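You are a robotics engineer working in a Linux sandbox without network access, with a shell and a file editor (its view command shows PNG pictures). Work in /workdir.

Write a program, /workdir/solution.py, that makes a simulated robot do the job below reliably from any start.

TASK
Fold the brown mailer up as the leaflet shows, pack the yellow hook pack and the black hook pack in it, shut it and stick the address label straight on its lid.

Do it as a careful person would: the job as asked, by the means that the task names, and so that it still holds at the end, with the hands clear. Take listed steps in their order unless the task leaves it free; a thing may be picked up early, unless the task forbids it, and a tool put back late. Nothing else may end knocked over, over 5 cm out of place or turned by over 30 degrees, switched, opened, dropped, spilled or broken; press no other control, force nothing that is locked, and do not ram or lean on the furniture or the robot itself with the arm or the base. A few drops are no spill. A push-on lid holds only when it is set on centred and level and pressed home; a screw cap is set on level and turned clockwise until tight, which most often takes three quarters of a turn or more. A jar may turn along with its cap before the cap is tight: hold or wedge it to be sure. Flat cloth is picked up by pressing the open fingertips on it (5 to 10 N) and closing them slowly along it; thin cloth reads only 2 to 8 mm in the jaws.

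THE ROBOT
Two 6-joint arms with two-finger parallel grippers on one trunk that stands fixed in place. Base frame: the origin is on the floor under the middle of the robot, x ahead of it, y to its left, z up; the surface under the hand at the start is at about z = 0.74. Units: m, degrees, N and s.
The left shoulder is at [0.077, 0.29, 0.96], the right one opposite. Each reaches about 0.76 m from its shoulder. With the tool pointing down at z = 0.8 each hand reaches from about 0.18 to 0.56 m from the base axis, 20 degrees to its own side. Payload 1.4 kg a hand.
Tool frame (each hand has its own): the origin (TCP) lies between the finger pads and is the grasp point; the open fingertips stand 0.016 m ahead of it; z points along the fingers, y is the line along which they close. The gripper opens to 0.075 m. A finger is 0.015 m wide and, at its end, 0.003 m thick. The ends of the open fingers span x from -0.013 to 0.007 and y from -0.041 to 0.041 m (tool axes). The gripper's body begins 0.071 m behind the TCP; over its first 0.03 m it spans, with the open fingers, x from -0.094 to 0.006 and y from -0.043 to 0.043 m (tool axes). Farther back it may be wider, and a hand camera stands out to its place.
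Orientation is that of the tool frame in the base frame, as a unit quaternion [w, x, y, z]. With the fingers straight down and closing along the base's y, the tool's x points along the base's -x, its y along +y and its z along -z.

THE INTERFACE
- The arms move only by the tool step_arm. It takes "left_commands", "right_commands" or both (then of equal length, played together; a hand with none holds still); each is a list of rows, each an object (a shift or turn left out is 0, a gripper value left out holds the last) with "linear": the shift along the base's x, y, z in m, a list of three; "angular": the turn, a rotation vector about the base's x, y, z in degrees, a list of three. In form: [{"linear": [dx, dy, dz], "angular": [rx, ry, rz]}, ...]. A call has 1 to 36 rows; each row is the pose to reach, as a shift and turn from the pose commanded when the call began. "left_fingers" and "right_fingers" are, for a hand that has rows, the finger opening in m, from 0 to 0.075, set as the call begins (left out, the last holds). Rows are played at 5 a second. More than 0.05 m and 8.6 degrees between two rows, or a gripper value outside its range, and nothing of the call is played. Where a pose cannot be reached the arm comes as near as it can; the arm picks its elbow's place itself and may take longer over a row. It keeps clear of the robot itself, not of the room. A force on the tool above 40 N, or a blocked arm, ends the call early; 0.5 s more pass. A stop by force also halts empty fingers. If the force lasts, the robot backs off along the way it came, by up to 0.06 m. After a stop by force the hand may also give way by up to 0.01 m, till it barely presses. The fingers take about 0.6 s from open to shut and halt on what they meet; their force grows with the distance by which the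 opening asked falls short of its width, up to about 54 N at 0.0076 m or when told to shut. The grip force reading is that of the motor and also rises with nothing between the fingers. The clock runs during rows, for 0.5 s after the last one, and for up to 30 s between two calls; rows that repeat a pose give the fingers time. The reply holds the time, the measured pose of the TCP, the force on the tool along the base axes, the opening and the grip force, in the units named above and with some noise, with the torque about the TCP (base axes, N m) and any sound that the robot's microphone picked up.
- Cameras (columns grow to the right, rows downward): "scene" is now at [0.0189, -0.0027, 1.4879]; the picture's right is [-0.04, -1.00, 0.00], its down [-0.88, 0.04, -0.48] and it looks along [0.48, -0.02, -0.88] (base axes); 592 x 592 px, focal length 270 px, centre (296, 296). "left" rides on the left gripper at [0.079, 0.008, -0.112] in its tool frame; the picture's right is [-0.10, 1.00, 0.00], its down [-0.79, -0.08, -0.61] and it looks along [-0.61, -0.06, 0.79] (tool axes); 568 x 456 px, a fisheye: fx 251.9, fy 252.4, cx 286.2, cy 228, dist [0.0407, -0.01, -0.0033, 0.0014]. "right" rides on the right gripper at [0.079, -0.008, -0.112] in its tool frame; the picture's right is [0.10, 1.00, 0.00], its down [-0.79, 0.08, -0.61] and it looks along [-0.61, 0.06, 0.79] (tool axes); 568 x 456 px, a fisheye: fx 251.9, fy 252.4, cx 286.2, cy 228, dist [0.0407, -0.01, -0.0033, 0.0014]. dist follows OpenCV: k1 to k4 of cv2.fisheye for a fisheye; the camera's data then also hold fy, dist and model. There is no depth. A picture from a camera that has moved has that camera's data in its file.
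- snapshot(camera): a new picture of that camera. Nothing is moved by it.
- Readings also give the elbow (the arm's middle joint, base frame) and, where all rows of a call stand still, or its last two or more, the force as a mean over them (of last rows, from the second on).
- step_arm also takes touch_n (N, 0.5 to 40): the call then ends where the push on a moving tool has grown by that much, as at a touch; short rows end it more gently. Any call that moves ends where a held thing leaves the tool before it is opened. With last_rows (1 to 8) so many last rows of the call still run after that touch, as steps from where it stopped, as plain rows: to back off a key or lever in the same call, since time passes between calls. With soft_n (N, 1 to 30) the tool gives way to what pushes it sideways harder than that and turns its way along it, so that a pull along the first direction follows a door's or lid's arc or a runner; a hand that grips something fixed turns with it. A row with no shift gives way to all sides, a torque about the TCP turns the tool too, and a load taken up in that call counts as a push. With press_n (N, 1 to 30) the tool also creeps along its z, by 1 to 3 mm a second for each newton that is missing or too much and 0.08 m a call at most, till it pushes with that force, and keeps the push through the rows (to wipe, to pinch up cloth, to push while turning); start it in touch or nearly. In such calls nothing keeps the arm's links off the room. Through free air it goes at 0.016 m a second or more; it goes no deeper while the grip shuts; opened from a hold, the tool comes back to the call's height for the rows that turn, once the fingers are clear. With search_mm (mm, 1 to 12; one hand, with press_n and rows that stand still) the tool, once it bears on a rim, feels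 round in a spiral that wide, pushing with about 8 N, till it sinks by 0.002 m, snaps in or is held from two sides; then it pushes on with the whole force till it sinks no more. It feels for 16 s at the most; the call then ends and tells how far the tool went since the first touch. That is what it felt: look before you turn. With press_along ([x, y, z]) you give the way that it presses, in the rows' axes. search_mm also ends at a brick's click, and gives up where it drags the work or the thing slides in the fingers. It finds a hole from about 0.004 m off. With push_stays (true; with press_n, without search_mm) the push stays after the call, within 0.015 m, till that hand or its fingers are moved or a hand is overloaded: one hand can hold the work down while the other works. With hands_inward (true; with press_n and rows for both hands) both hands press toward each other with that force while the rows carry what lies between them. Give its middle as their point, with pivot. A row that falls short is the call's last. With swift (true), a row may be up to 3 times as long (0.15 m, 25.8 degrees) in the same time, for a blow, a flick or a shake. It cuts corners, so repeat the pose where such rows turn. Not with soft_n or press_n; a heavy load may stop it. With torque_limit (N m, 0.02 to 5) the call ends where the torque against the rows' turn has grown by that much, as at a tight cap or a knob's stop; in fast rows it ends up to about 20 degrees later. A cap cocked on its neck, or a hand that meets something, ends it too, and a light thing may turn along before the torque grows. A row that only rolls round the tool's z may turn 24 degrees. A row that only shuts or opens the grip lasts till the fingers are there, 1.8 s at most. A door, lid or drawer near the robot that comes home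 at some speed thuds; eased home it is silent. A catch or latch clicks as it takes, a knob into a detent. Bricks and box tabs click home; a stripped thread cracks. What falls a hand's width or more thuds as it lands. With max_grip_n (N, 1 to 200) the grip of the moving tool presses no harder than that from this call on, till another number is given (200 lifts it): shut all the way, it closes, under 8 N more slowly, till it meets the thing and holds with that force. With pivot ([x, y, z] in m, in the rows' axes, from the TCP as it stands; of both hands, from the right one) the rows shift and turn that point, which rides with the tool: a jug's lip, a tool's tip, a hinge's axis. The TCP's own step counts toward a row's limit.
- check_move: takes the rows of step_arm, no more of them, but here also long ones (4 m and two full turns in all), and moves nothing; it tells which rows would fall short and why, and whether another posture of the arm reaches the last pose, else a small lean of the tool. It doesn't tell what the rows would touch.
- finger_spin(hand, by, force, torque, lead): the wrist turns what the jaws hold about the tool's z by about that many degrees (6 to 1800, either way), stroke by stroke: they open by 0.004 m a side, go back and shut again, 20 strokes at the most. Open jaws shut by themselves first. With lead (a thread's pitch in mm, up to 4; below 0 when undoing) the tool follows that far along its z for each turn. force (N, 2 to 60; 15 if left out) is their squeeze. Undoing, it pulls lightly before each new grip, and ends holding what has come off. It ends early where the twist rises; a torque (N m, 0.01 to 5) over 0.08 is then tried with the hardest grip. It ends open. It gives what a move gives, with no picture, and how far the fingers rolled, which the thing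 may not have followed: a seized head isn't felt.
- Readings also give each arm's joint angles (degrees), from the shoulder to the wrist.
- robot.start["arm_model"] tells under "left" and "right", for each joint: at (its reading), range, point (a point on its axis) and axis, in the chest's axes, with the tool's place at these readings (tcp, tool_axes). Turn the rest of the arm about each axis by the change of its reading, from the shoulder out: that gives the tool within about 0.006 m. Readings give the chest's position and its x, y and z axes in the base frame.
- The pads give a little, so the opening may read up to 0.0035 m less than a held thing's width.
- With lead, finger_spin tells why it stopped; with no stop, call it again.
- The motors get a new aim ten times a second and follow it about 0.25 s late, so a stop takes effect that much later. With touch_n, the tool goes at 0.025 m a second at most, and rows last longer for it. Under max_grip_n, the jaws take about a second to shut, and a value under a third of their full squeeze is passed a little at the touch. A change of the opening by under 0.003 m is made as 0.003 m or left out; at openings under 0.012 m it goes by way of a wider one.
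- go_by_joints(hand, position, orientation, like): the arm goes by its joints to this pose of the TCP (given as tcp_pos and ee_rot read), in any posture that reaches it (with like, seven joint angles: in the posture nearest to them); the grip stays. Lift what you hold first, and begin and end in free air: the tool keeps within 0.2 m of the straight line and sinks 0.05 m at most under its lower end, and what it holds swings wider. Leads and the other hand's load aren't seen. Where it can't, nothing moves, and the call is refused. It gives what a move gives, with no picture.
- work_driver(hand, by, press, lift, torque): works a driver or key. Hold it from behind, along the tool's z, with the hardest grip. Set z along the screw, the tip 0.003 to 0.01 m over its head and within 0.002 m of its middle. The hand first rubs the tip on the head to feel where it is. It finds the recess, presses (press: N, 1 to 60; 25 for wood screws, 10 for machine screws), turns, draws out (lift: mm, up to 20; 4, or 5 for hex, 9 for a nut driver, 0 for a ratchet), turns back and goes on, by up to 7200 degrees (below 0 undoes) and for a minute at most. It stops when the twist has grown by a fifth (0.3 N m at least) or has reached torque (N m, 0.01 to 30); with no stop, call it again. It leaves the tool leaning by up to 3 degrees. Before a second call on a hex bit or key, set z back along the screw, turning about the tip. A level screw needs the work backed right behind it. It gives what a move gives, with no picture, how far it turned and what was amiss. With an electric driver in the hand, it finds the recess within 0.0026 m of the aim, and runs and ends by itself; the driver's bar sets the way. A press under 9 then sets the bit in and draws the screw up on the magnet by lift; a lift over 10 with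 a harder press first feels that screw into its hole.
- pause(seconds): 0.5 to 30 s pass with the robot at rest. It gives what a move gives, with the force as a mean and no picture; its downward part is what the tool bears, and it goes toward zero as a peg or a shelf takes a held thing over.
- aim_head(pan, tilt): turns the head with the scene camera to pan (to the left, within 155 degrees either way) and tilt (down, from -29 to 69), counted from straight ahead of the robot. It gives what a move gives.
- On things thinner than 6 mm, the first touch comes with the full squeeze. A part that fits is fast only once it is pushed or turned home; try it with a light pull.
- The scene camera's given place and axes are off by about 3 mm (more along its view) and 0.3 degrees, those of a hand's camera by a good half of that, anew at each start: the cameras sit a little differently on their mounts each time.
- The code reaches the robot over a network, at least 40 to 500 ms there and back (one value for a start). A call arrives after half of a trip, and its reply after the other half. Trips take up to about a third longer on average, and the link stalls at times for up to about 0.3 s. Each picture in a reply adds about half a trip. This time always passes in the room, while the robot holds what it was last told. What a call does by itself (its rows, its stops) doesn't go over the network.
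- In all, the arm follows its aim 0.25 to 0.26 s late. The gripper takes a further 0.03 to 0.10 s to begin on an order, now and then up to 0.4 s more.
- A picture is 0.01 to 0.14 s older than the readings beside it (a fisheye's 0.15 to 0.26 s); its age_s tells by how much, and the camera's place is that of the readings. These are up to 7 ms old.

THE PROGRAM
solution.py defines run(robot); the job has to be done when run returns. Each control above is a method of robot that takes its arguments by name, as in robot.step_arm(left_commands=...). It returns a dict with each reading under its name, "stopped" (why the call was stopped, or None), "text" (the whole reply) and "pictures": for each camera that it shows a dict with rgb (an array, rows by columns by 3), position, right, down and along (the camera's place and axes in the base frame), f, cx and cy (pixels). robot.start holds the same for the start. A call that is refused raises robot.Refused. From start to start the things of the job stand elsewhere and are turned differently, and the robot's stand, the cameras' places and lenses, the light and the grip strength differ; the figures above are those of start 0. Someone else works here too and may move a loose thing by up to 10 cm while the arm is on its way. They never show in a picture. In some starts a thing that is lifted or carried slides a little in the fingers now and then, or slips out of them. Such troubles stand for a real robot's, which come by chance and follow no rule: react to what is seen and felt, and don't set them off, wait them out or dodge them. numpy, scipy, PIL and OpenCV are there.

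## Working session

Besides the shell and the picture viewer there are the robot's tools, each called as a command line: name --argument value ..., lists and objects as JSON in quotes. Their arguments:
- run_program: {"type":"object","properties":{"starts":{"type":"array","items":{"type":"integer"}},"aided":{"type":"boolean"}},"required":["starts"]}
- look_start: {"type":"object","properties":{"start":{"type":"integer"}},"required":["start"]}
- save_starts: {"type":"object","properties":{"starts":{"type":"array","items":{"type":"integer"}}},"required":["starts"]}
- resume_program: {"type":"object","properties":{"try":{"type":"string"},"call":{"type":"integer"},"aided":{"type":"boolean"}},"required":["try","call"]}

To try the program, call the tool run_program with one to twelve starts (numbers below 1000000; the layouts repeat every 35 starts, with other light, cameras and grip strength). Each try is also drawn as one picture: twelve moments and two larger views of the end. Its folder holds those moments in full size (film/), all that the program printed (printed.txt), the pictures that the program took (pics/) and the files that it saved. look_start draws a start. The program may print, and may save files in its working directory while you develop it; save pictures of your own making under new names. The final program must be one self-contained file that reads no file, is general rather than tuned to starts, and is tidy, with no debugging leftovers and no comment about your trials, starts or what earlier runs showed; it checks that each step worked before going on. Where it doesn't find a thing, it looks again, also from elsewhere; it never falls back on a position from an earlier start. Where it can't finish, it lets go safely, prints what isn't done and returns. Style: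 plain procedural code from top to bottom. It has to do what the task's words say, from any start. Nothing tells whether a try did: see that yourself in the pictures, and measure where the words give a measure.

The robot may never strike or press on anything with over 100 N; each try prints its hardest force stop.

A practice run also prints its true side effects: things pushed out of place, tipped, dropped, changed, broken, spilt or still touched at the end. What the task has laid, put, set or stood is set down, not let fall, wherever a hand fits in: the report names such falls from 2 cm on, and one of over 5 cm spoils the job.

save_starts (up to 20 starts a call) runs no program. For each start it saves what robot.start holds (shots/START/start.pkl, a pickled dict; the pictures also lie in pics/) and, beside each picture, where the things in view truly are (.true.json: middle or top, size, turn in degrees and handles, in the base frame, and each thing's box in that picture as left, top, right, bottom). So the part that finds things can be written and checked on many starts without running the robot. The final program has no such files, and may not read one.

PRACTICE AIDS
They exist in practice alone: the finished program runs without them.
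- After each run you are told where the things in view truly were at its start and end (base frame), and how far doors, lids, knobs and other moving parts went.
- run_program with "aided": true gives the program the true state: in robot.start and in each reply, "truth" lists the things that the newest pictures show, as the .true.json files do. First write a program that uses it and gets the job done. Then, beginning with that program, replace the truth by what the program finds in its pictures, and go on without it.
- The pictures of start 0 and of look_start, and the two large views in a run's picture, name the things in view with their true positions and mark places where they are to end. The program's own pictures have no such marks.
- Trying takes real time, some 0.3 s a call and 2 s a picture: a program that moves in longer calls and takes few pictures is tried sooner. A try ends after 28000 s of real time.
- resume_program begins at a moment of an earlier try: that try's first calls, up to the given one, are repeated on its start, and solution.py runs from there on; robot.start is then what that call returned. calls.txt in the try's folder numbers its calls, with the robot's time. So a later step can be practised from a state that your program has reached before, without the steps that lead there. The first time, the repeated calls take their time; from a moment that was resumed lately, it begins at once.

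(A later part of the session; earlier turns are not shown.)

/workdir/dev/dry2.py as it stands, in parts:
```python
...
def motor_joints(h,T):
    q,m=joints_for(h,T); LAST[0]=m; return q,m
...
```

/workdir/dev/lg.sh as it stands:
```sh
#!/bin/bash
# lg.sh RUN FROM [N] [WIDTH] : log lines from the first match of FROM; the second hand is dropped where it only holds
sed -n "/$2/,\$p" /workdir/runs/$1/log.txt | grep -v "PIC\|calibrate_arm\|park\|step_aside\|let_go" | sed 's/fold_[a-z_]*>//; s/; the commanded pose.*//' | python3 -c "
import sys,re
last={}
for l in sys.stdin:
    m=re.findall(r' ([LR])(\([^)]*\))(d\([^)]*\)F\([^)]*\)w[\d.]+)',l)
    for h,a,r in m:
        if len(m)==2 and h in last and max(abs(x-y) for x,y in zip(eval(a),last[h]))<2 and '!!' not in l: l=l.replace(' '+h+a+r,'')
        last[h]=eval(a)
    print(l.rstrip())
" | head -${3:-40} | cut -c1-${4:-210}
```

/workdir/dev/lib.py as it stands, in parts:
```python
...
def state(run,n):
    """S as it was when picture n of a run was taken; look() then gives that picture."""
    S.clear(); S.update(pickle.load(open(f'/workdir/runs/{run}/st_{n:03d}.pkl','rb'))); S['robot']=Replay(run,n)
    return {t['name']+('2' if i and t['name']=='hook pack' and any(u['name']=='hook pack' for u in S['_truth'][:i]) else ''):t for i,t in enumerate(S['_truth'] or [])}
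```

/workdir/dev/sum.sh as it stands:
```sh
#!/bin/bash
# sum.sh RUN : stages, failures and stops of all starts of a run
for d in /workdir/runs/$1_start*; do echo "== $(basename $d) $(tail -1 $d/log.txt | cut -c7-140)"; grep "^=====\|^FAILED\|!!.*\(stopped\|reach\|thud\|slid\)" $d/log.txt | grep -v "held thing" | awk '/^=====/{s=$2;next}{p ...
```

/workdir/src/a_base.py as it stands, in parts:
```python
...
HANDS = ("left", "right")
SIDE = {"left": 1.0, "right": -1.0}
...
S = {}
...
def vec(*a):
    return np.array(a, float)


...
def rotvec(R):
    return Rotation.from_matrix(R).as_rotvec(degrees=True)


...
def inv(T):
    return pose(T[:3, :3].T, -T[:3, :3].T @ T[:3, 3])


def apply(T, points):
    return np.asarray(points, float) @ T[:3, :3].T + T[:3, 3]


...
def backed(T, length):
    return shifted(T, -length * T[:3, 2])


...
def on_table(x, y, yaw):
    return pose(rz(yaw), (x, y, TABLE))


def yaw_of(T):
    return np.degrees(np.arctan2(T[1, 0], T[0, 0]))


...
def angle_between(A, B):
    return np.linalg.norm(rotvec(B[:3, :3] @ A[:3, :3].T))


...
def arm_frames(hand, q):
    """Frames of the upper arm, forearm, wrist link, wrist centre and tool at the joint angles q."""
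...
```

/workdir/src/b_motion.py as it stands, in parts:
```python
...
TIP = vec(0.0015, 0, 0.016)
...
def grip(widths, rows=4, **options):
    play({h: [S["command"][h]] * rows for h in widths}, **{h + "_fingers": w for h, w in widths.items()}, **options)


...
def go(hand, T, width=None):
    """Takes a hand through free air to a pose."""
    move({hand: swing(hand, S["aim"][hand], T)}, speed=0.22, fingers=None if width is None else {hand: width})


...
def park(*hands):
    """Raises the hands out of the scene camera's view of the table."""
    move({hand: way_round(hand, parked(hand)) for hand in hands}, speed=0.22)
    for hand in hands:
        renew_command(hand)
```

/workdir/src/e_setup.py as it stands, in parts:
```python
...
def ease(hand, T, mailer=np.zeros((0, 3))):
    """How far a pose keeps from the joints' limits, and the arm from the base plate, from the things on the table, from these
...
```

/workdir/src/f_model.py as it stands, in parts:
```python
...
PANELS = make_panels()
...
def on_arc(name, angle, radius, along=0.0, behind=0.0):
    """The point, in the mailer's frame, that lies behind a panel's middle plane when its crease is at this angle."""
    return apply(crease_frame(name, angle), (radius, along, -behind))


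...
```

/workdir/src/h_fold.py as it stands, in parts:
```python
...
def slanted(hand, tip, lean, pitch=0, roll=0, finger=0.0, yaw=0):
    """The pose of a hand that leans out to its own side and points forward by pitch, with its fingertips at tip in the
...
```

run_program --starts '[3,4,15,19,26,27]' --aided true

```text
start 3: the program ran to its end; ended at 845 s after 446 calls; force stops 0; side effects: none; picture: runs/103_start3/film.png
truly, at the start (base frame, m): brown mailer middle [0.372, 0.139, 0.741], turned -87.0 degrees; hook pack middle [0.673, 0.357, 0.749], turned -72.0 degrees; brown mailer inside top [0.376, 0.14, 0.743], turned -87.0 degrees; hook pack middle [0.563, 0.449, 0.749], turned 26.0 degrees; address label middle [0.433, -0.264, 0.815], turned -69.0 degrees; brown mailer left wall top middle [0.365, 0.292, 0.741], turned to 0.0 degrees (shut 90.0, open 0.0); brown mailer right front ear middle [0.291, 0.026, 0.741], turned to -0.0 degrees (shut 90.0, open 0.0); brown mailer left inner wall middle [0.363, 0.325, 0.741], turned to 0.0 degrees (shut 90.0, open 0.0); brown mailer left outer wall middle [0.366, 0.258, 0.741], turned to -0.0 degrees (shut 90.0, open 0.0); brown mailer left front ear middle [0.281, 0.245, 0.741], turned to -0.0 degrees (shut 90.0, open 0.0); brown mailer right wall top middle [0.379, -0.013, 0.741], turned to 0.0 degrees (shut 90.0, open 0.0); brown mailer right inner wall middle [0.381, -0.047, 0.741], turned to 0.0 degrees (shut 90.0, open 0.0); brown mailer right outer wall middle [0.377, 0.02, 0.741], turned to -0.0 degrees (shut 90.0, open 0.0); brown mailer left back ear middle [0.452, 0.253, 0.741], turned to 0.0 degrees (shut 90.0, open 0.0); brown mailer front wall middle [0.285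, 0.135, 0.741], turned to -0.0 degrees (shut 90.0, open 0.0); brown mailer right back ear middle [0.463, 0.034, 0.741], turned to 0.0 degrees (shut 90.0, open 0.0)
truly, at the end (base frame, m): brown mailer inside top [0.407, 0.064, 0.743], turned -88.0 degrees; address label middle [0.398, 0.044, 0.802], turned -86.0 degrees; door lever middle [0.139, 0.564, 1.021], turned to -0.0 degrees (shut 0.0, open 40.0); brown mailer left wall top middle [0.4, 0.149, 0.803], turned to 79.9 degrees (shut 90.0, open 0.0)
truly, parts that move: brown mailer left wall top turns from 90 (shut) to 0 (open) degrees: 0 at the start, 0 to 81 on the way, 79.9 at the end; brown mailer right front ear turns from 90 (shut) to 0 (open) degrees: -0 at the start, -0 to 160.7 on the way, 89.5 at the end; brown mailer left inner wall turns from 90 (shut) to 0 (open) degrees: 0 at the start, 0 to 115.9 on the way, 99.3 at the end; brown mailer left outer wall turns from 90 (shut) to 0 (open) degrees: -0 at the start, -0.6 to 90.4 on the way, 89.6 at the end; brown mailer left front ear turns from 90 (shut) to 0 (open) degrees: -0 at the start, -0 to 167.3 on the way, 89.5 at the end; brown mailer right wall top turns from 90 (shut) to 0 (open) degrees: 0 at the start, -0.3 to 98.8 on the way, 92.3 at the end; brown mailer right inner wall turns from 90 (shut) to 0 (open) degrees: 0 at the start, 0 to 109.5 on the way, 87 at the end; brown mailer right outer wall turns from 90 (shut) to 0 (open) degrees: -0 at the start, -0.1 to 90.4 on the way, 89.6 at the end
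calls 446 t=845 lt=80

start 4: the program ran to its end; ended at 669 s after 282 calls; force stops 0; side effects: sample box front is still touched; sample box right back ear is still touched; picture: runs/103_start4/film.png
truly, at the start (base frame, m): brown mailer middle [0.382, 0.228, 0.741], turned -59.0 degrees; hook pack middle [0.224, 0.516, 0.749], turned -63.0 degrees; brown mailer inside top [0.386, 0.231, 0.743], turned -59.0 degrees; hook pack middle [0.327, 0.571, 0.749], turned 138.0 degrees; address label middle [0.713, 0.163, 0.815], turned -23.0 degrees; brown mailer right front ear middle [0.365, 0.09, 0.741], turned to -0.0 degrees (shut 90.0, open 0.0); brown mailer front wall middle [0.308, 0.184, 0.741], turned to 0.0 degrees (shut 90.0, open 0.0); brown mailer left inner wall middle [0.287, 0.389, 0.741], turned to 0.0 degrees (shut 90.0, open 0.0); brown mailer left wall top middle [0.304, 0.36, 0.741], turned to 0.0 degrees (shut 90.0, open 0.0); brown mailer right outer wall middle [0.443, 0.126, 0.741], turned to -0.0 degrees (shut 90.0, open 0.0); brown mailer right wall top middle [0.46, 0.097, 0.741], turned to 0.0 degrees (shut 90.0, open 0.0); brown mailer left outer wall middle [0.322, 0.331, 0.741], turned to -0.0 degrees (shut 90.0, open 0.0); brown mailer right inner wall middle [0.477, 0.068, 0.741], turned to 0.0 degrees (shut 90.0, open 0.0); brown mailer left front ear middle [0.253, 0.279, 0.741], turned to -0.0 degrees (shut 90.0, open 0.0); brown mailer left back ear middle [0.4, 0.367, 0.741], turned to 0.0 degrees (shut 90.0, open 0.0); brown mailer right back ear middle [0.512, 0.178, 0.741], turned to 0.0 degrees (shut 90.0, open 0.0)
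truly, at the end (base frame, m): brown mailer middle [0.415, 0.094, 0.741], turned -84.0 degrees; hook pack middle [0.224, 0.516, 0.749], turned -63.0 degrees; brown mailer inside top [0.419, 0.094, 0.743], turned -84.0 degrees; hook pack middle [0.327, 0.571, 0.749], turned 138.0 degrees; address label middle [0.713, 0.163, 0.815], turned -23.0 degrees; brown mailer right back ear middle [0.455, 0.013, 0.77], turned to 91.4 degrees (shut 90.0, open 0.0); brown mailer left front ear middle [0.375, 0.175, 0.77], turned to 89.5 degrees (shut 90.0, open 0.0); brown mailer right outer wall middle [0.428, -0.024, 0.742], turned to 0.2 degrees (shut 90.0, open 0.0); brown mailer front wall middle [0.359, 0.088, 0.772], turned to 91.2 degrees (shut 90.0, open 0.0); brown mailer left inner wall middle [0.406, 0.175, 0.773], turned to 91.5 degrees (shut 90.0, open 0.0); brown mailer right front ear middle [0.381, -0.018, 0.77], turned to 22.8 degrees (shut 90.0, open 0.0); brown mailer left outer wall middle [0.405, 0.182, 0.772], turned to 89.6 degrees (shut 90.0, open 0.0); brown mailer left wall top middle [0.406, 0.179, 0.803], turned to 87.8 degrees (shut 90.0, open 0.0); brown mailer right wall top middle [0.431, -0.058, 0.743], turned to 24.9 degrees (shut 90.0, open 0.0); brown mailer left back ear middle [0.437, 0.182, 0.77], turned to 89.5 degrees (shut 90.0, open 0.0); brown mailer back wall middle [0.471, 0.1, 0.772], turned to 90.7 degrees (shut 90.0, open 0.0)
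truly, parts that move: brown mailer right front ear turns from 90 (shut) to 0 (open) degrees: -0 at the start, -0 to 48.1 on the way, 22.8 at the end; brown mailer front wall turns from 90 (shut) to 0 (open) degrees: 0 at the start, 0 to 95.5 on the way, 91.2 at the end; brown mailer left inner wall turns from 90 (shut) to 0 (open) degrees: 0 at the start, -0.1 to 111.3 on the way, 91.5 at the end; brown mailer left wall top turns from 90 (shut) to 0 (open) degrees: 0 at the start, 0 to 89.2 on the way, 87.8 at the end; brown mailer right outer wall turns from 90 (shut) to 0 (open) degrees: -0 at the start, -0.5 to 4.8 on the way, 0.2 at the end; brown mailer right wall top turns from 90 (shut) to 0 (open) degrees: 0 at the start, -0.5 to 30.8 on the way, 24.9 at the end; brown mailer left outer wall turns from 90 (shut) to 0 (open) degrees: -0 at the start, -0.2 to 90.4 on the way, 89.6 at the end; brown mailer right inner wall turns from 90 (shut) to 0 (open) degrees: 0 at the start, -0.9 to 13.6 on the way, -0.6 at the end
[205] fold_side_right F=91 B=91 lfe=90 rfe=24 lbe=90 rbe=91 lo=90 lt=88 li=91 rt=22
Setback: the right side wall did not roll over.
[243] fold_side_right F=91 B=90 lfe=90 rfe=23 lbe=90 rbe=91 lo=90 lt=88 li=92 rt=24
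Setback: the right side wall did not roll over.
[281] fold_side_right F=91 B=91 lfe=90 rfe=23 lbe=90 rbe=91 lo=90 lt=88 li=92 rt=25
Failed('the right side wall did not roll over')
calls 282 t=669 F=91 B=91 lfe=90 rfe=23 lbe=90 rbe=91 lo=90 lt=88 li=92 rt=25

start 15: the program ran to its end; ended at 315 s after 129 calls; force stops 0; side effects: sample box is still touched; sample box right front ear is still touched; picture: runs/103_start15/film.png
truly, at the start (base frame, m): brown mailer middle [0.276, 0.243, 0.741], turned -47.0 degrees; hook pack middle [0.327, 0.56, 0.749], turned -3.0 degrees; brown mailer inside top [0.279, 0.246, 0.743], turned -47.0 degrees; hook pack middle [0.146, 0.635, 0.749], turned -13.0 degrees; address label middle [0.644, 0.094, 0.815], turned -24.0 degrees; brown mailer left lid wing middle [0.336, 0.434, 0.741], turned to 0.0 degrees (shut 90.0, open 0.0); brown mailer right front ear middle [0.288, 0.104, 0.741], turned to -0.0 degrees (shut 90.0, open 0.0); brown mailer left back ear middle [0.264, 0.382, 0.741], turned to 0.0 degrees (shut 90.0, open 0.0); brown mailer lid middle [0.403, 0.36, 0.741], turned to -0.0 degrees (shut 90.0, open 0.0); brown mailer right wall top middle [0.38, 0.131, 0.741], turned to 0.0 degrees (shut 90.0, open 0.0); brown mailer right outer wall middle [0.357, 0.156, 0.741], turned to -0.0 degrees (shut 90.0, open 0.0); brown mailer right inner wall middle [0.403, 0.106, 0.741], turned to 0.0 degrees (shut 90.0, open 0.0); brown mailer back wall middle [0.34, 0.302, 0.741], turned to -0.0 degrees (shut 90.0, open 0.0); brown mailer front wall middle [0.213, 0.184, 0.741], turned to -0.0 degrees (shut 90.0, open 0.0); brown mailer left wall top middle [0.172, 0.355, 0.741], turned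 to 0.0 degrees (shut 90.0, open 0.0); brown mailer left outer wall middle [0.195, 0.33, 0.741], turned to -0.0 degrees (shut 90.0, open 0.0)
truly, at the end (base frame, m): brown mailer middle [0.359, 0.289, 0.741], turned -83.0 degrees; hook pack middle [0.327, 0.56, 0.749], turned -3.0 degrees; brown mailer inside top [0.363, 0.29, 0.743], turned -83.0 degrees; hook pack middle [0.146, 0.635, 0.749], turned -13.0 degrees; address label middle [0.644, 0.094, 0.815], turned -24.0 degrees; brown mailer right front ear middle [0.286, 0.18, 0.762], turned to 53.2 degrees (shut 90.0, open 0.0); brown mailer front wall middle [0.273, 0.279, 0.742], turned to 0.0 degrees (shut 90.0, open 0.0); brown mailer right outer wall middle [0.373, 0.171, 0.742], turned to 0.0 degrees (shut 90.0, open 0.0); brown mailer left outer wall middle [0.345, 0.408, 0.741], turned to 0.0 degrees (shut 90.0, open 0.0); brown mailer left front ear middle [0.261, 0.389, 0.742], turned to 0.1 degrees (shut 90.0, open 0.0); brown mailer back wall middle [0.446, 0.3, 0.741], turned to -0.0 degrees (shut 90.0, open 0.0); brown mailer right wall top middle [0.377, 0.138, 0.742], turned to 0.2 degrees (shut 90.0, open 0.0); brown mailer left wall top middle [0.341, 0.441, 0.742], turned to 0.3 degrees (shut 90.0, open 0.0); brown mailer left back ear middle [0.431, 0.409, 0.742], turned to 0.3 degrees (shut 90.0, open 0.0); brown mailer right inner wall middle [0.381, 0.105, 0.742], turned to -0.0 degrees (shut 90.0, open 0.0); brown mailer left inner wall middle [0.337, 0.474, 0.742], turned to 0.0 degrees (shut 90.0, open 0.0)
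truly, parts that move: brown mailer left lid wing turns from 90 (shut) to 0 (open) degrees: 0 at the start, 0 to 0.5 on the way, 0.5 at the end; brown mailer right front ear turns from 90 (shut) to 0 (open) degrees: -0 at the start, -0 to 53.2 on the way, 53.2 at the end; brown mailer left back ear turns from 90 (shut) to 0 (open) degrees: 0 at the start, 0 to 0.3 on the way, 0.3 at the end; brown mailer lid turns from 90 (shut) to 0 (open) degrees: -0 at the start, -0 to -0 on the way, 0 at the end; brown mailer right wall top turns from 90 (shut) to 0 (open) degrees: 0 at the start, 0 to 0.2 on the way, 0.2 at the end; brown mailer right outer wall turns from 90 (shut) to 0 (open) degrees: -0 at the start, -0 to 0.1 on the way, 0 at the end; brown mailer right inner wall turns from 90 (shut) to 0 (open) degrees: 0 at the start, 0 to 0 on the way, -0 at the end; brown mailer back wall turns from 90 (shut) to 0 (open) degrees: -0 at the start, -0 to -0 on the way, -0 at the end
[79] fold_front_wall rfe=48
Setback: the right arm cannot reach its pose.
[101] fold_front_wall rfe=48
Setback: the right arm cannot reach its pose.
[128] fold_front_wall rfe=53
Failed('the right arm cannot reach its pose')
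calls 129 t=314 rfe=53

start 19: the program ran to its end; ended at 933 s after 469 calls; force stops 1, the hardest at 65 N; side effects: none; picture: runs/103_start19/film.png
truly, at the start (base frame, m): brown mailer middle [0.53, 0.067, 0.741], turned 42.0 degrees; hook pack middle [0.52, 0.397, 0.749], turned -172.0 degrees; brown mailer inside top [0.528, 0.07, 0.743], turned 42.0 degrees; hook pack middle [0.66, 0.462, 0.749], turned 56.0 degrees; address label middle [0.5, -0.232, 0.815], turned -91.0 degrees; brown mailer tuck flap middle [0.361, 0.257, 0.741], turned to -0.0 degrees (shut 90.0, open 0.0); brown mailer left inner wall middle [0.392, -0.057, 0.741], turned to 0.0 degrees (shut 90.0, open 0.0); brown mailer lid middle [0.415, 0.196, 0.741], turned to -0.0 degrees (shut 90.0, open 0.0); brown mailer left wall top middle [0.416, -0.035, 0.741], turned to 0.0 degrees (shut 90.0, open 0.0); door lever middle [0.239, 0.514, 1.021], turned to -0.0 degrees (shut 0.0, open 40.0); brown mailer left lid wing middle [0.341, 0.13, 0.741], turned to 0.0 degrees (shut 90.0, open 0.0); brown mailer left back ear middle [0.391, 0.058, 0.741], turned to 0.0 degrees (shut 90.0, open 0.0); brown mailer right lid wing middle [0.489, 0.263, 0.741], turned to 0.0 degrees (shut 90.0, open 0.0); brown mailer left outer wall middle [0.442, -0.012, 0.741], turned to -0.0 degrees (shut 90.0, open 0.0); brown mailer back wall middle [0.472, 0.132, 0.741], turned to -0.0 degrees (shut 90.0, open 0.0); brown mailer left front ear middle [0.506, -0.07, 0.741], turned to -0.0 degrees (shut 90.0, open 0.0)
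truly, at the end (base frame, m): brown mailer inside top [0.442, 0.057, 0.743], turned -94.0 degrees; address label middle [0.438, 0.038, 0.802], turned -93.0 degrees; door lever middle [0.239, 0.514, 1.021], turned to -0.0 degrees (shut 0.0, open 40.0); door middle [-0.05, 0.514, 0.999], turned to -0.0 degrees (shut 0.0, open 100.0)
truly, parts that move: brown mailer tuck flap turns from 90 (shut) to 0 (open) degrees: -0 at the start, -0.9 to 105.5 on the way, 88.2 at the end; brown mailer left inner wall turns from 90 (shut) to 0 (open) degrees: 0 at the start, 0 to 110.6 on the way, 92.4 at the end; brown mailer lid turns from 90 (shut) to 0 (open) degrees: -0 at the start, -14.8 to 91.5 on the way, 91.5 at the end; brown mailer left wall top turns from 90 (shut) to 0 (open) degrees: 0 at the start, 0 to 90.2 on the way, 86.9 at the end; door lever turns from 0 (shut) to 40 (open) degrees: -0 at the start, -0 to -0 on the way, -0 at the end; brown mailer left lid wing turns from 90 (shut) to 0 (open) degrees: 0 at the start, 0 to 172 on the way, 95.4 at the end; brown mailer left back ear turns from 90 (shut) to 0 (open) degrees: 0 at the start, -19.4 to 165.6 on the way, 89.5 at the end; brown mailer right lid wing turns from 90 (shut) to 0 (open) degrees: 0 at the start, 0 to 172 on the way, 95.5 at the end
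[141] fold_back_wall B=142 Lid=-7 rfe=29 lbe=-12 rbe=-12 lw=13
Setback: the left arm cannot reach its pose.
[210] fold_side_right F=89 lfe=90 lbe=90 rbe=-7 lo=90 lt=80 li=99 rt=1 rw=1
Setback: a move was cut short: stopped in row 17 (right hand): the force on the tool passed its limit at 65 N (the readings are from after the stop); the commanded pose is now the measured one.
calls 469 t=933

start 26: the program ran to its end; ended at 950 s after 445 calls; force stops 0; side effects: sample box front is still touched; picture: runs/103_start26/film.png
truly, at the start (base frame, m): brown mailer middle [0.315, 0.178, 0.741], turned -107.0 degrees; hook pack middle [0.556, 0.42, 0.749], turned 167.0 degrees; brown mailer inside top [0.319, 0.177, 0.743], turned -107.0 degrees; hook pack middle [0.528, 0.318, 0.749], turned -173.0 degrees; address label middle [0.538, -0.2, 0.815], turned -118.0 degrees; brown mailer right inner wall middle [0.261, 0.0, 0.741], turned to 0.0 degrees (shut 90.0, open 0.0); brown mailer right wall top middle [0.271, 0.032, 0.741], turned to 0.0 degrees (shut 90.0, open 0.0); brown mailer right outer wall middle [0.28, 0.064, 0.741], turned to -0.0 degrees (shut 90.0, open 0.0); brown mailer right back ear middle [0.365, 0.048, 0.741], turned to 0.0 degrees (shut 90.0, open 0.0); brown mailer right front ear middle [0.201, 0.098, 0.741], turned to -0.0 degrees (shut 90.0, open 0.0); brown mailer right lid wing middle [0.452, 0.032, 0.741], turned to 0.0 degrees (shut 90.0, open 0.0); brown mailer back wall middle [0.398, 0.152, 0.741], turned to -0.0 degrees (shut 90.0, open 0.0); brown mailer left front ear middle [0.265, 0.308, 0.741], turned to -0.0 degrees (shut 90.0, open 0.0); brown mailer front wall middle [0.232, 0.203, 0.741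], turned to 0.0 degrees (shut 90.0, open 0.0); brown mailer left outer wall middle [0.35, 0.292, 0.741], turned to -0.0 degrees (shut 90.0, open 0.0); brown mailer left wall top middle [0.359, 0.324, 0.741], turned to 0.0 degrees (shut 90.0, open 0.0)
truly, at the end (base frame, m): brown mailer middle [0.4, 0.085, 0.742], turned -92.0 degrees; hook pack middle [0.397, 0.052, 0.753], turned 177.0 degrees; brown mailer inside top [0.404, 0.085, 0.744], turned -92.0 degrees; hook pack middle [0.403, 0.118, 0.753], turned 177.0 degrees; address label middle [0.538, -0.2, 0.815], turned -118.0 degrees; brown mailer front wall middle [0.343, 0.087, 0.772], turned to 89.2 degrees (shut 90.0, open 0.0); brown mailer left inner wall middle [0.403, 0.167, 0.774], turned to 94.1 degrees (shut 90.0, open 0.0); brown mailer left wall top middle [0.403, 0.17, 0.803], turned to 85.2 degrees (shut 90.0, open 0.0); brown mailer left outer wall middle [0.403, 0.174, 0.773], turned to 89.6 degrees (shut 90.0, open 0.0); brown mailer left lid wing middle [0.438, 0.159, 0.859], turned to 95.9 degrees (shut 90.0, open 0.0); brown mailer back wall middle [0.457, 0.083, 0.773], turned to 89.5 degrees (shut 90.0, open 0.0); brown mailer lid middle [0.457, 0.083, 0.859], turned to -0.4 degrees (shut 90.0, open 0.0); brown mailer right wall top middle [0.397, 0.0, 0.803], turned to 88.5 degrees (shut 90.0, open 0.0); brown mailer right lid wing middle [0.432, 0.009, 0.859], turned to 96.1 degrees (shut 90.0, open 0.0); brown mailer right outer wall middle [0.397, -0.003, 0.773], turned to 89.5 degrees (shut 90.0, open 0.0); brown mailer tuck flap middle [0.457, 0.083, 0.94], turned to 1.3 degrees (shut 90.0, open 0.0)
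truly, parts that move: brown mailer right inner wall turns from 90 (shut) to 0 (open) degrees: 0 at the start, 0 to 107.9 on the way, 90.8 at the end; brown mailer right wall top turns from 90 (shut) to 0 (open) degrees: 0 at the start, -0.3 to 98.3 on the way, 88.5 at the end; brown mailer right outer wall turns from 90 (shut) to 0 (open) degrees: -0 at the start, -1.1 to 90.4 on the way, 89.5 at the end; brown mailer right back ear turns from 90 (shut) to 0 (open) degrees: 0 at the start, -20.7 to 172 on the way, 89.5 at the end; brown mailer right front ear turns from 90 (shut) to 0 (open) degrees: -0 at the start, -0 to 163.7 on the way, 89.5 at the end; brown mailer right lid wing turns from 90 (shut) to 0 (open) degrees: 0 at the start, -0.3 to 172 on the way, 96.1 at the end; brown mailer back wall turns from 90 (shut) to 0 (open) degrees: -0 at the start, -0 to 146 on the way, 89.5 at the end; brown mailer left front ear turns from 90 (shut) to 0 (open) degrees: -0 at the start, -0 to 172 on the way, 89.5 at the end
[79] fold_front_wall F=18 rfe=25
Setback: a move was cut short: the pose is out of reach.
[97] fold_front_wall F=18 rfe=25
Setback: a move was cut short: the pose is out of reach.
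[402] fold_flap F=89 B=89 lfe=90 rfe=90 lo=90 lt=85 li=94 ri=91 lw=96 rw=96
Setback: the right arm cannot reach its pose.
[423] fold_flap F=89 B=89 lfe=90 rfe=90 lo=90 lt=85 li=94 ri=91 lw=96 rw=96
Setback: the right arm cannot reach its pose.
[444] fold_flap F=89 B=90 lfe=90 rfe=90 lo=90 lt=85 li=94 rt=88 ri=91 lw=96
Failed('the right arm cannot reach its pose')
calls 445 t=949 F=89 B=90 lfe=90 rfe=90 lo=90 lt=85 li=94 rt=88 ri=91 lw=96

start 27: the program ran to its end; ended at 271 s after 115 calls; force stops 0; side effects: none; picture: runs/103_start27/film.png
truly, at the start (base frame, m): brown mailer middle [0.408, 0.392, 0.741], turned -106.0 degrees; hook pack middle [0.184, 0.468, 0.749], turned 26.0 degrees; brown mailer inside top [0.411, 0.391, 0.743], turned -106.0 degrees; hook pack middle [0.119, 0.631, 0.749], turned -55.0 degrees; address label middle [0.719, 0.129, 0.815], turned -11.0 degrees; brown mailer right front ear middle [0.295, 0.311, 0.741], turned to -0.0 degrees (shut 90.0, open 0.0); brown mailer front wall middle [0.324, 0.417, 0.741], turned to 0.0 degrees (shut 90.0, open 0.0); brown mailer right outer wall middle [0.374, 0.278, 0.741], turned to -0.0 degrees (shut 90.0, open 0.0); brown mailer right wall top middle [0.365, 0.246, 0.741], turned to 0.0 degrees (shut 90.0, open 0.0); brown mailer right inner wall middle [0.355, 0.214, 0.741], turned to 0.0 degrees (shut 90.0, open 0.0); brown mailer left front ear middle [0.356, 0.522, 0.741], turned to -0.0 degrees (shut 90.0, open 0.0); brown mailer right back ear middle [0.459, 0.263, 0.741], turned to 0.0 degrees (shut 90.0, open 0.0); brown mailer back wall middle [0.491, 0.368, 0.741], turned to -0.0 degrees (shut 90.0, open 0.0); brown mailer left outer wall middle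 [0.441, 0.507, 0.741], turned to -0.0 degrees (shut 90.0, open 0.0); brown mailer left wall top middle [0.451, 0.539, 0.741], turned to 0.0 degrees (shut 90.0, open 0.0); brown mailer left back ear middle [0.521, 0.474, 0.741], turned to 0.0 degrees (shut 90.0, open 0.0)
truly, at the end (base frame, m): brown mailer middle [0.364, 0.29, 0.742], turned -95.0 degrees; hook pack middle [0.184, 0.468, 0.749], turned 26.0 degrees; brown mailer inside top [0.368, 0.289, 0.743], turned -95.0 degrees; address label middle [0.719, 0.129, 0.815], turned -11.0 degrees; door lever middle [-0.159, 0.426, 1.021], turned to -0.0 degrees (shut 0.0, open 40.0)
truly, parts that move: brown mailer right front ear turns from 90 (shut) to 0 (open) degrees: -0 at the start, -0 to 0.2 on the way, 0.2 at the end; brown mailer front wall turns from 90 (shut) to 0 (open) degrees: 0 at the start, 0 to 0.8 on the way, 0.3 at the end; brown mailer right outer wall turns from 90 (shut) to 0 (open) degrees: -0 at the start, -0 to 0.3 on the way, 0.3 at the end; brown mailer right wall top turns from 90 (shut) to 0 (open) degrees: 0 at the start, 0 to 0.2 on the way, 0.2 at the end; brown mailer right inner wall turns from 90 (shut) to 0 (open) degrees: 0 at the start, 0 to 0 on the way, -0 at the end; brown mailer left front ear turns from 90 (shut) to 0 (open) degrees: -0 at the start, -0 to 67.4 on the way, 34.6 at the end; brown mailer right back ear turns from 90 (shut) to 0 (open) degrees: 0 at the start, 0 to 0.3 on the way, 0.3 at the end; brown mailer back wall turns from 90 (shut) to 0 (open) degrees: -0 at the start, -0 to -0 on the way, -0 at the end
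[70] fold_front_wall lfe=49
Setback: the left arm cannot reach its pose.
[98] fold_front_wall lfe=49
Setback: the left arm cannot reach its pose.
[114] fold_front_wall 
Failed('the blank has been moved')
calls 115 t=270
```

```bash
cd /workdir; dev/sum.sh 103 200 7; echo; dev/lg.sh 103_start19 "^20[5-9] " 7 220
```

```text
== 103_start15 end t=314 cpu=29 rfe=53
  [fold_front_wall] FAILED Failed('the right arm cannot reach its pose') rfe=48
  [fold_front_wall] FAILED Failed('the right arm cannot reach its pose') rfe=48
  [fold_front_wall] FAILED Failed('the right arm cannot reach its pose') rfe=53
== 103_start19 end t=933 cpu=69 
  [fold_back_wall] FAILED Failed('the left arm cannot reach its pose') B=142 Lid=-7 rfe=29 lbe=-12 rbe=-12 lw=13
  [fold_side_right] 210 fold_back_ear>hop  box-1,-3,-0 t1 !! stopped in row 17 (right hand): the force on the tool passed its limit at 65 N (the readings are from after the stop)
  [fold_side_right] FAILED Failed('a move was cut short: stopped in row 17 (right hand): the force on the tool passed its limit at 65 N (the readings are from after the stop)
== 103_start26 end t=949 cpu=57 F=89 B=90 lfe=90 rfe=90 lo=90 lt=85 li=94 rt=88 ri=91 lw=96
  [fold_front_wall] 78 fold_front_wall>raise_front_wall  box-3,+2,+0 !! right hand out of reach: row 3 (row 3: the arm would meet the robot's body; short by 0.007 m and 0.0 degrees)
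  [fold_front_wall] 79 fold_front_wall>raise_front_wall  box-3,+2,+0 !! right hand out of reach: row 1 (row 1: the arm would meet the robot's body; short by 0.01 m and 0.0 degrees)
  [fold_front_wall] FAILED Failed('a move was cut short: the pose is out of reach') F=18 rfe=25
  [fold_front_wall] 96 fold_front_wall>raise_front_wall  box-3,+1,+0 !! right hand out of reach: row 3 (row 3: the arm would meet the robot's body; short by 0.009 m and 0.0 degrees)
  [fold_front_wall] 97 fold_front_wall>raise_front_wall  box-3,+1,+0 !! right hand out of reach: row 1 (row 1: the arm would meet the robot's body; short by 0.011 m and 0.0 degrees)
  [fold_front_wall] FAILED Failed('a move was cut short: the pose is out of reach') F=18 rfe=25
  [fold_front_wall] 114 fold_front_wall>raise_front_wall  box-4,+2,+0 !! right hand out of reach: row 4 (row 4: the arm would meet the robot's body; short by 0.004 m and 0.0 degrees)
== 103_start27 end t=270 cpu=25 
  [fold_front_wall] FAILED Failed('the left arm cannot reach its pose') lfe=49
  [fold_front_wall] FAILED Failed('the left arm cannot reach its pose') lfe=49
  [fold_front_wall] FAILED Failed('the blank has been moved') 
== 103_start3 end t=845 cpu=52 lt=80
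  [fold_front_wall] 18 drag>calibrate_arm  box-2,-3,+0 !! right hand out of reach: row 8 (row 8: the arm would meet the robot's body; short by 0.004 m and 1.0 degrees)
== 103_start4 end t=669 cpu=51 F=91 B=91 lfe=90 rfe=23 lbe=90 rbe=91 lo=90 lt=88 li=92 rt=25
  [fold_side_right] FAILED Failed('the right side wall did not roll over') F=91 B=91 lfe=90 rfe=24 lbe=90 rbe=91 lo=90 lt=88 li=91 rt=22
  [fold_side_right] FAILED Failed('the right side wall did not roll over') F=91 B=90 lfe=90 rfe=23 lbe=90 rbe=91 lo=90 lt=88 li=92 rt=24
  [fold_side_right] FAILED Failed('the right side wall did not roll over') F=91 B=91 lfe=90 rfe=23 lbe=90 rbe=91 lo=90 lt=88 li=92 rt=25

205 pinch>grip L(-58,42,33)d(-3,2,-4)F(-2,1,1)w2.1 |  box-5,-2,+1 t1
206 hold_front_wall L(-58,42,33)d(-2,1,-3)F(1,1,6)w2.1 |  box-5,-2,+1 t1
207 hold_front_wall L(-58,42,35)d(-4,3,-3)F(3,-0,-1)w2.1 R(0,-210,130)d(-2,-0,0)F(-4,-2,0)w30.4 |  box-7,-2,+0 t1
208 hold_front_wall L(-58,42,33)d(-0,1,-2)F(-1,-0,4)w2.1 |  box-5,-3,+0 t1
   track 0.90 box-1,-2,-0 t1 back 90/88 at [428.8 126. ] 6
210 hop R(79,-171,44)d(2,1,15)F(-2,-1,1)w0.0 |  box-1,-3,-0 t1 !! stopped in row 17 (right hand): the force on the tool passed its limit at 65 N (the readings are from after the stop)
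FAILED Failed('a move was cut short: stopped in row 17 (right hand): the force on the tool passed its limit at 65 N (the readings are from after the stop)Traceback (most recent call last):
  File "<string>", line 9, in <module>
    print(l.rstrip())
    ~~~~~^^^^^^^^^^^^
BrokenPipeError: [Errno 32] Broken pipe
```

```bash
cd /workdir && dev/lg.sh 103_start4 "===== fold_side_right" 32 170
```

```text
===== fold_side_right t=428 lfe=90 rfe=25 lbe=90 rbe=-7 lo=90 lt=88 li=91 rt=1 lw=11 rw=1
180 pinch>hop L(-59,71,74)d(-1,1,-1)F(0,1,3)w40.3 |  box+5,-4,+1
181 pinch_front_wall>pinch L(-58,42,33)d(-2,1,-2)F(-2,2,3)w40.3 |  box+5,-4,+1
182 pinch>grip L(-58,42,33)d(-2,1,-2)F(-1,1,2)w2.2 |  box+4,-4,+1 t1
183 hold_front_wall L(-58,42,33)d(-1,0,-1)F(2,0,5)w2.2 |  box+4,-4,+1 t1
184 hold_front_wall L(-58,42,35)d(-3,2,-2)F(2,-1,-2)w2.2 R(0,-210,130)d(-0,-2,-0)F(2,0,0)w30.4 |  box+3,-3,+0 t1
185 hold_front_wall L(-58,42,33)d(2,1,-0)F(2,-2,8)w2.2 |  box+4,-4,+0 t1
   track 0.90 box+5,-2,-0 t1 back 91/91 at [409.9  96.6] 6
187 hop R(79,-171,45)d(-3,0,-3)F(-2,0,1)w0.0 |  box+5,-2,-0 t1
188 fold_back_ear L(-57,44,33)d(2,1,0)F(1,-2,5)w2.2 R(81,-129,33)d(0,-0,1)F(2,-1,1)w0.0 |  box+5,-2,-0 t1
189 bend R(44,-43,33)d(1,-5,-0)F(-1,-0,3)w0.0 | rbe=171 box+5,-2,-0
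190 fold_back_ear R(4,-69,87)d(-3,-2,-2)F(-2,-1,-3)w0.0 | rbe=92 box+5,-2,-0 t1
191 hop R(-58,-125,45)d(-1,0,3)F(0,-1,3)w0.0 |  box+5,-2,-0 t1
192 bend R(-44,-47,45)d(-10,-0,-2)F(0,-1,-1)w0.0 |  box+6,-2,-0 t1
193 fold_front_ear R(-10,-100,90)d(-1,1,2)F(5,2,-1)w0.0 |  box+6,-2,-0
194 get_under_side>hop R(-30,-235,27)d(-1,-1,-0)F(-0,-1,2)w0.0 |  box+6,-2,-0
195 get_under_side L(-57,51,41)d(-2,2,-2)F(1,-1,-1)w2.2 |  box+4,-1,-0 t11
196 get_under_side R(-30,-190,7)d(0,-1,0)F(-1,-2,2)w0.0 |  box+4,-0,-0 t11
197 get_under_side L(-55,44,33)d(1,1,0)F(-5,1,10)w2.2 | rt=16 ri=14 box+6,-3,-0
   track 0.89 box+4,-6,+1 at [411.7  99.1] 5
199 roll_side L(-58,40,33)d(1,0,0)F(-2,-0,9)w2.2 R(-20,-148,90)d(1,0,1)F(-4,-0,0)w0.0 | rt=22 ri=-1 box+4,-6,+1
200 roll_side R(-8,-70,56)d(-4,-4,-6)F(3,0,-4)w60.2 |  box+4,-6,+1
201 roll_side R(5,-74,44)d(-6,-11,-11)F(0,-1,1)w46.1 |  box+4,-6,+1
202 roll_side R(16,-74,31)d(-3,-9,-7)F(-3,-4,2)w28.2 |  box+4,-6,+1
203 roll_side R(36,-78,24)d(-0,-0,0)F(-1,-4,0)w28.2 |  box+4,-6,+1
204 roll_side R(36,-85,24)d(-2,-1,-3)F(1,2,-2)w11.2 |  box+4,-6,+1
205 roll_side>grip R(36,-85,24)d(-3,-1,-2)F(1,2,-0)w2.2 |  box+4,-6,+1
FAILED Failed('the right side wall did not roll over') F=91 B=91 lfe=90 rfe=24 lbe=90 rbe=91 lo=90 lt=88 li=91 rt=22
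206 clear_hands L(-57,41,34)d(-3,0,-2)F(-1,-0,-2)w2.2 |  box+4,-6,+1
207 clear_hands>grip L(-57,41,34)d(-2,-0,-1)F(0,0,0)w22.1 |  box+4,-6,+1
208 clear_hands L(-56,70,75)d(1,1,1)F(2,-1,-2)w22.1 |  box+4,-6,+1
209 clear_hands L(-56,70,100)d(0,1,1)F(1,-1,-2)w22.1 |  box+4,-6,+1
```

```bash
cd /workdir && dev/lg.sh 103_start26 "^77 " 3 150; cat > dev/t1.py <<'E'
exec(open('/workdir/dev/lib.py').read())
f=sorted(glob.glob('/workdir/runs/103_start26/st_*.pkl'))
n=[int(x[-7:-4]) for x in f]; n=max(k for k in n if k<77)
state('103_start26',n); print(n,S['box'][:2,3]*1000,yaw_of(S['box']),S['angles']['front'])
ends = lambda hand, pitch: [slanted(hand, (u, SIDE[hand] * 0.026, z), 25, pitch, 90) for u, z in ((-0.093, 0.013), (-0.093, 0.085), (-0.01, 0.06))]
for h in HANDS: print(h,[[int(ease(h,T)) for T in ends(h,p)] for p in (8,3,-2,-7)])
hand='right'; along=.03; width=.066
for pitch in (8,-2,-7):
  finger_at = lambda point, lean=25: slanted(hand, point, lean, pitch, 90, -width / 2)
  at_edge = lambda a, out=0.0: backed(finger_at(on_arc("front", a, 0.061, along, 0.0015) - (out, 0, 0)), -0.011)
  T=at_edge(18,.012); q,m=motor_joints(hand,T); M=arm_frames(hand,q)[4]; print(pitch,apply(inv(S['box'])@T,TIP)*1000,ease(hand,T),angle_between(T,M))
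  print((apply(M,[(0,0,0),(.007,.058,-.052),(.007,-.058,-.052),(.007,.058,-.071),(.007,-.058,-.071),(.006,-.043,-.101),(.006,.043,-.101)])*1000).round().tolist())
E
python3 dev/t1.py; cat dev/col.py | sed -n 22,40p | cut -c1-200; ls dev/*.py
```

```text
77 raise_front_wall>hop R(-94,-25,50)d(0,-0,-0)F(0,1,2)w65.9 |  box-3,+2,+0
78 raise_front_wall L(48,40,3)d(3,-3,4)F(1,-1,26)w0.0 R(-45,-25,50)d(-55,-3,-26)F(1,-1,1)w65.9 |  box-3,+2,+0 !! right hand out of reach, approached a
79 raise_front_wall L(48,40,3)d(3,-3,4)F(1,-0,26)w0.0 R(-45,-25,50)d(-55,-3,-26)F(-0,0,2)w65.9 |  box-3,+2,+0 !! right hand out of reach, approached a
74 [336.1  95.5] 11.7591154815043 19
left [[-2, 6, 32], [1, 9, 35], [5, 12, 39], [10, 12, 43]]
right [[3, 10, 44], [9, 13, 50], [13, 16, 55], [18, 19, 50]]
8 [-92.9 -25.4  13.6] 3.7601270374229765 4.994728070047485
[[235.0, 71.0, 783.0], [177.0, 28.0, 814.0], [289.0, 49.0, 835.0], [176.0, 18.0, 830.0], [288.0, 40.0, 851.0], [271.0, 22.0, 875.0], [188.0, 7.0, 859.0]]
-2 [-94.3 -25.4   7.8] 13.211585372529845 4.873370683001397
[[237.0, 71.0, 775.0], [186.0, 29.0, 817.0], [300.0, 52.0, 818.0], [188.0, 19.0, 833.0], [301.0, 43.0, 834.0], [289.0, 26.0, 861.0], [205.0, 9.0, 860.0]]
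-7 [-95.4 -25.4   5. ] 17.53497387295857 4.813710194709587
[[238.0, 71.0, 771.0], [191.0, 29.0, 817.0], [304.0, 53.0, 809.0], [194.0, 20.0, 834.0], [307.0, 44.0, 825.0], [297.0, 28.0, 853.0], [213.0, 10.0, 859.0]]
    m=re.search(r'\(row (\d+): the arm would meet the other',txt)
    pl={k:cKDTree(apply(Lr,v)) for k,v in parts('left',wl).items()}; pr=parts('right',wr)
    def dist(T):
        return min((t.query(apply(T,v))[0].min()*1000,a,b) for a,t in pl.items() for b,v in pr.items())
    if m:
        i=int(m.group(1))-3
        if i<1: continue
        res.append((round(dist(Ts[i-1])[0]),round(dist(Ts[i])[0]),*dist(Ts[i])[1:],wl,wr))
    elif 'every' in txt: free.append(round(dist(Ts[-1])[0]))
  for r in sorted(res,key=lambda r:(r[2],r[3],r[0])): print(*r,end=' | ')
  print(sorted(free))
dev/att.py
dev/build.py
dev/cam.py
dev/clear.py
dev/col.py
dev/col2.py
dev/dry.py
dev/dry2.py
dev/e1.py
dev/ed.py
dev/errmodel.py
dev/fitcal.py
dev/fric.py
dev/harness.py
dev/k0.py
dev/k1.py
dev/keys.py
dev/lib.py
dev/maps.py
dev/maps2.py
dev/plans.py
dev/rec.py
dev/show.py
dev/slow.py
dev/stiff.py
dev/t1.py
dev/t_all.py
dev/t_blank.py
dev/t_body.py
dev/t_c2.py
dev/t_col.py
dev/t_ear.py
dev/t_ear2.py
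dev/t_fork.py
dev/t_hold.py
dev/t_leaf.py
dev/t_low.py
dev/t_low2.py
dev/t_map.py
dev/t_map2.py
dev/t_map3.py
dev/t_map4.py
dev/t_map5.py
dev/t_pack3.py
dev/t_park.py
dev/t_pk.py
dev/t_pk2.py
dev/t_pk3.py
dev/t_plan.py
dev/t_plan2.py
dev/t_tab.py
dev/t_table.py
dev/t_things.py
dev/t_things2.py
dev/t_tr.py
dev/t_track.py
dev/t_under.py
dev/t_wall.py
dev/tab.py
dev/x1.py
dev/x10.py
dev/x11.py
dev/x12.py
dev/x13.py
dev/x14.py
dev/x15.py
dev/x16.py
dev/x17.py
dev/x18.py
dev/x19.py
dev/x2.py
dev/x20.py
dev/x21.py
dev/x22.py
dev/x3.py
dev/x4.py
dev/x5.py
dev/x5_walls.py
dev/x6.py
dev/x7.py
dev/x8.py
dev/x9.py
dev/x_body.py
dev/x_cal.py
dev/x_data.py
dev/x_txt.pyTraceback (most recent call last):
  File "<string>", line 9, in <module>
    print(l.rstrip())
    ~~~~~^^^^^^^^^^^^
BrokenPipeError: [Errno 32] Broken pipe
```

```bash
cd /workdir && cat dev/x_body.py | cut -c1-220; cat dev/build.py | cut -c1-200
```

```text
POSES=[(2, 'right', [[-1.0, 0.0, -0.0, -0.0785], [-0.0, 0.9903, 0.1392, -0.1175], [0.0, 0.1392, -0.9903, 0.05], [0.0, 0.0, 0.0, 1.0]]), (3, 'right', [[-1.0, 0.0, -0.0, -0.0785], [-0.0, 0.9903, 0.1392, -0.1175], [0.0, 0.1

def survey():
    S['table']=on_table(0.5,0,0); res=[]
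    for hand in HANDS:
        go(hand,pose(DOWN,(0.36,SIDE[hand]*0.12,0.95))); S['table']=on_table(0.5,0,0); park(other(hand))
        for i,h,T in POSES:
            if h!=hand: continue
            C=S['command'][hand]; Ts=[on_table(x,0,0)@np.array(T) for x in np.arange(0.43,0.315,-0.005)]
            rows=[{"linear": (T[:3, 3] - C[:3, 3]).tolist(),"angular": rotvec(T[:3, :3] @ C[:3, :3].T).tolist()} for T in Ts]
            res.append((i,h,Ts,S['robot'].check_move(**{hand+'_commands':rows})['text']))
        park(hand)
    _pk.dump(res,open('body.pkl','wb')); raise _Stop
import sys,glob,pickle,base64,zlib
# build.py [final] [ck=FILE] [until=STAGE] [tries=N] [x=dev/extra.py]
o=dict(a.split('=') if '=' in a else (a,1) for a in sys.argv[1:])
src=''.join(open(f).read() for f in sorted(glob.glob('/workdir/src/[a-y]_*.py')))
if 'final' not in o:
    st=''
    if 'ck' in o:
        f,=glob.glob(o['ck']); raw=open(f,'rb').read()
        if '/st_' in f: raw=pickle.dumps((int(f[-7:-4]),o['from'],pickle.loads(raw)))
        st=base64.b64encode(zlib.compress(raw)).decode(); print('resume at call',*pickle.loads(raw)[:2])
    src+=open('/workdir/dev/harness.py').read()+f"\n_STATE={st!r}\n_UNTIL={o.get('until')!r}\n_FROM={o.get('from')!r}\n_TRIES={int(o.get('tries',9))}\n"+(open(o['x']).read() if 'x' in o else '')
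open('/workdir/solution.py','w').write(src); compile(src,'s','exec')
```

```bash
cd /workdir && cat > dev/x1.py <<'E'

def survey():
    S.update({"angles": dict.fromkeys(PANELS, 0.0), "box": on_table(0.4, 0, 0), "table": on_table(0.5, 0.15, 0), "table size": vec(0.4, 0.65)}); res=[]
    park(*HANDS); hand='right'; S['box']=on_table(0,0,0)
    for w in (0,0.04,0.07):
        go(hand,slanted(hand,(0.36,0,0.15),25,8,90),w); grip({hand:w}); C=S['command'][hand]
        for att in [(25,8,90),(25,-7,90),(35,24,90),(35,2,90),(50,15,90),(0,41,0),(42,0,0),(10,60,90),(35,24,45)]:
            for z in (0.01,0.04):
                Ts=[slanted(hand,(x,0.0,z),*att) for x in np.arange(0.35,0.175,-0.005)][:35]
                rows=[{"linear": (T[:3, 3] - C[:3, 3]).tolist(),"angular": rotvec(T[:3, :3] @ C[:3, :3].T).tolist()} for T in Ts]
                res.append((w,att,z,Ts,S['robot'].check_move(**{hand+'_commands':rows})['text']))
    _pk.dump(res,open('body.pkl','wb')); raise _Stop
E
python3 dev/build.py x=dev/x1.py; dev/lg.sh 103_start15 "^7[0-9] " 8 150 2>/dev/null;  dev/lg.sh 103_start27 "^6[5-9] " 8 150 2>/dev/null; grep -B12 "blank has been moved" runs/103_start27/log.txt | cut -c1-140 | head -14; dev/lg.sh 103_start26 "===== fold_flap" 14 150 2>/dev/null
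```

```text
70 flick>hop R(-80,-115,34)d(-3,-0,-1)F(5,3,0)w60.4 |  box-5,+1,+0
71 lift_front_wall>flick R(-80,-115,4)d(-3,0,2)F(-6,-7,6)w60.2 |  box-5,+1,+0
72 lift_front_wall>flick L(-15,20,3)d(-3,-2,6)F(0,2,25)w0.0 R(-80,-108,6)d(-1,-2,-1)F(-3,-9,2)w60.9 |  box-5,+1,+0
73 lift_front_wall>flick |  box-5,+1,+0
74 lift_front_wall>flick R(-80,-101,34)d(-1,-4,-6)F(-2,-8,-0)w60.9 | rfe=26 box-5,+1,+0
75 lift_front_wall>flick R(-80,-111,41)d(-1,-0,-6)F(-0,1,-1)w60.4 | rfe=10 box-5,+1,+0
76 lift_front_wall R(-82,-137,23)d(0,0,-2)F(5,4,-2)w30.3 |  box-5,+1,+0
77 lift_front_wall R(-82,-117,11)d(-1,-3,-1)F(-7,-6,2)w30.3 |  box-5,+1,+0
65 lift_front_wall>flick L(-80,101,36)d(2,3,0)F(-1,6,0)w60.8 R(-15,-20,3)d(-1,6,15)F(2,-2,16)w0.0 | lfe=32 box+2,-4,-0
66 lift_front_wall>flick L(-80,111,43)d(-1,-0,0)F(-1,-0,-1)w60.3 | lfe=13 box+2,-4,-0
67 lift_front_wall L(-82,137,25)d(0,-1,-0)F(-3,-3,1)w30.3 |  box+2,-4,-0
68 lift_front_wall L(-82,117,13)d(1,2,-1)F(3,4,-3)w30.3 | lfe=15 box+2,-4,-0
69 lift_front_wall L(-90,97,30)d(8,14,-5)F(3,5,-0)w30.5 | lfe=31 box+2,-4,-0
70 lift_front_wall L(-90,102,25)d(8,8,4)F(0,-1,4)w2.1 | lfe=49 box+2,-4,+1
FAILED Failed('the left arm cannot reach its pose') lfe=49
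71 clear_hands L(-82,110,29)d(0,0,0)F(-2,-0,1)w2.1 |  box+2,-4,+1
104 clear_hands R(-16,-15,19)d(2,-0,-3)F(-7,-11,3)w0.0 |  box+1,-3,+0
105 clear_hands>grip R(-16,-15,19)d(4,0,-0)F(-4,-6,2)w20.0 |  box+1,-3,+0
106 clear_hands R(-10,-48,56)d(2,1,-1)F(6,10,-2)w20.0 |  box+1,-3,+0
107 clear_hands R(-10,-48,100)d(1,-1,-3)F(1,1,-1)w20.0 |  box+1,-3,+0
108 clear_hands>park R(3,-615,440)d(-2,-3,3)F(1,1,-5)w20.0 |  box+1,-3,+0
109 find_mailer>park L(-208,215,440)d(-3,-3,2)F(1,-0,-3)w22.1 R(3,-615,440)d(-2,-3,3)F(-0,-0,-4)w20.0 |  box+1,-3,+0
110 find_mailer>locate_blank PIC scene
111 track>track PIC scene
   track 0.92 box+4,-1,+0 front 7/-999 back 0/-999 lid 1/-999 at [360.3 291.4] -5
112 make_ready>park L(-207,216,440)d(-3,-3,2)F(1,0,-2)w22.1 |  box+4,-1,+0
113 make_ready>park R(10,-613,440)d(-2,-3,4)F(1,1,-3)w20.0 |  box+4,-1,+0
114 make_ready>locate_blank PIC scene
FAILED Failed('the blank has been moved') 
===== fold_flap t=863 F=89 B=89 Lid=-1 lfe=90 lo=90 lt=85 li=94 ro=90 rt=88 lw=96 rw=96
   track 0.73 box-6,+1,-3 lid -38/-999 at [405.4  72.7] -0
396 pinch>hop L(-59,71,74)d(-0,0,-2)F(2,0,1)w40.2 |  box-6,+1,-3
397 pinch_front_wall>pinch L(-58,42,33)d(-2,1,-2)F(-3,2,2)w40.2 |  box-6,+1,-3
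398 pinch>grip L(-58,42,33)d(-3,2,-2)F(-1,1,2)w2.2 |  box-7,+3,+0 t1
399 take_hold>hold_front_wall L(-58,42,33)d(-2,0,-2)F(1,0,5)w2.2 |  box-7,+3,+0 t1
400 take_hold>hold_front_wall L(-58,42,35)d(-6,0,-4)F(1,0,-0)w2.2 R(0,-210,130)d(-3,0,-4)F(-2,-1,-0)w54.5 |  box-13,+1,+1
401 take_hold>hold_front_wall L(-58,42,33)d(0,-1,-0)F(3,-2,6)w2.2 |  box-8,+2,+1 t1
   track 0.70 box-6,+2,-3 t1 lid -38/-1 at [407.   75.8] 1
FAILED Failed('the right arm cannot reach its pose') F=89 B=89 lfe=90 rfe=90 lo=90 lt=85 li=94 ri=91 lw=96 rw=96
403 clear_hands L(-53,44,33)d(-3,1,-1)F(0,0,-0)w2.2 |  box-6,+2,-3 t1
404 clear_hands>grip L(-53,44,33)d(-2,0,-0)F(1,-2,-2)w22.1 |  box-6,+2,-3
405 clear_hands L(-53,73,74)d(0,0,0)F(3,-1,-2)w22.1 |  box-6,+2,-3
406 clear_hands L(-53,73,100)d(-1,2,1)F(-0,-1,-2)w22.1 |  box-6,+2,-3
```

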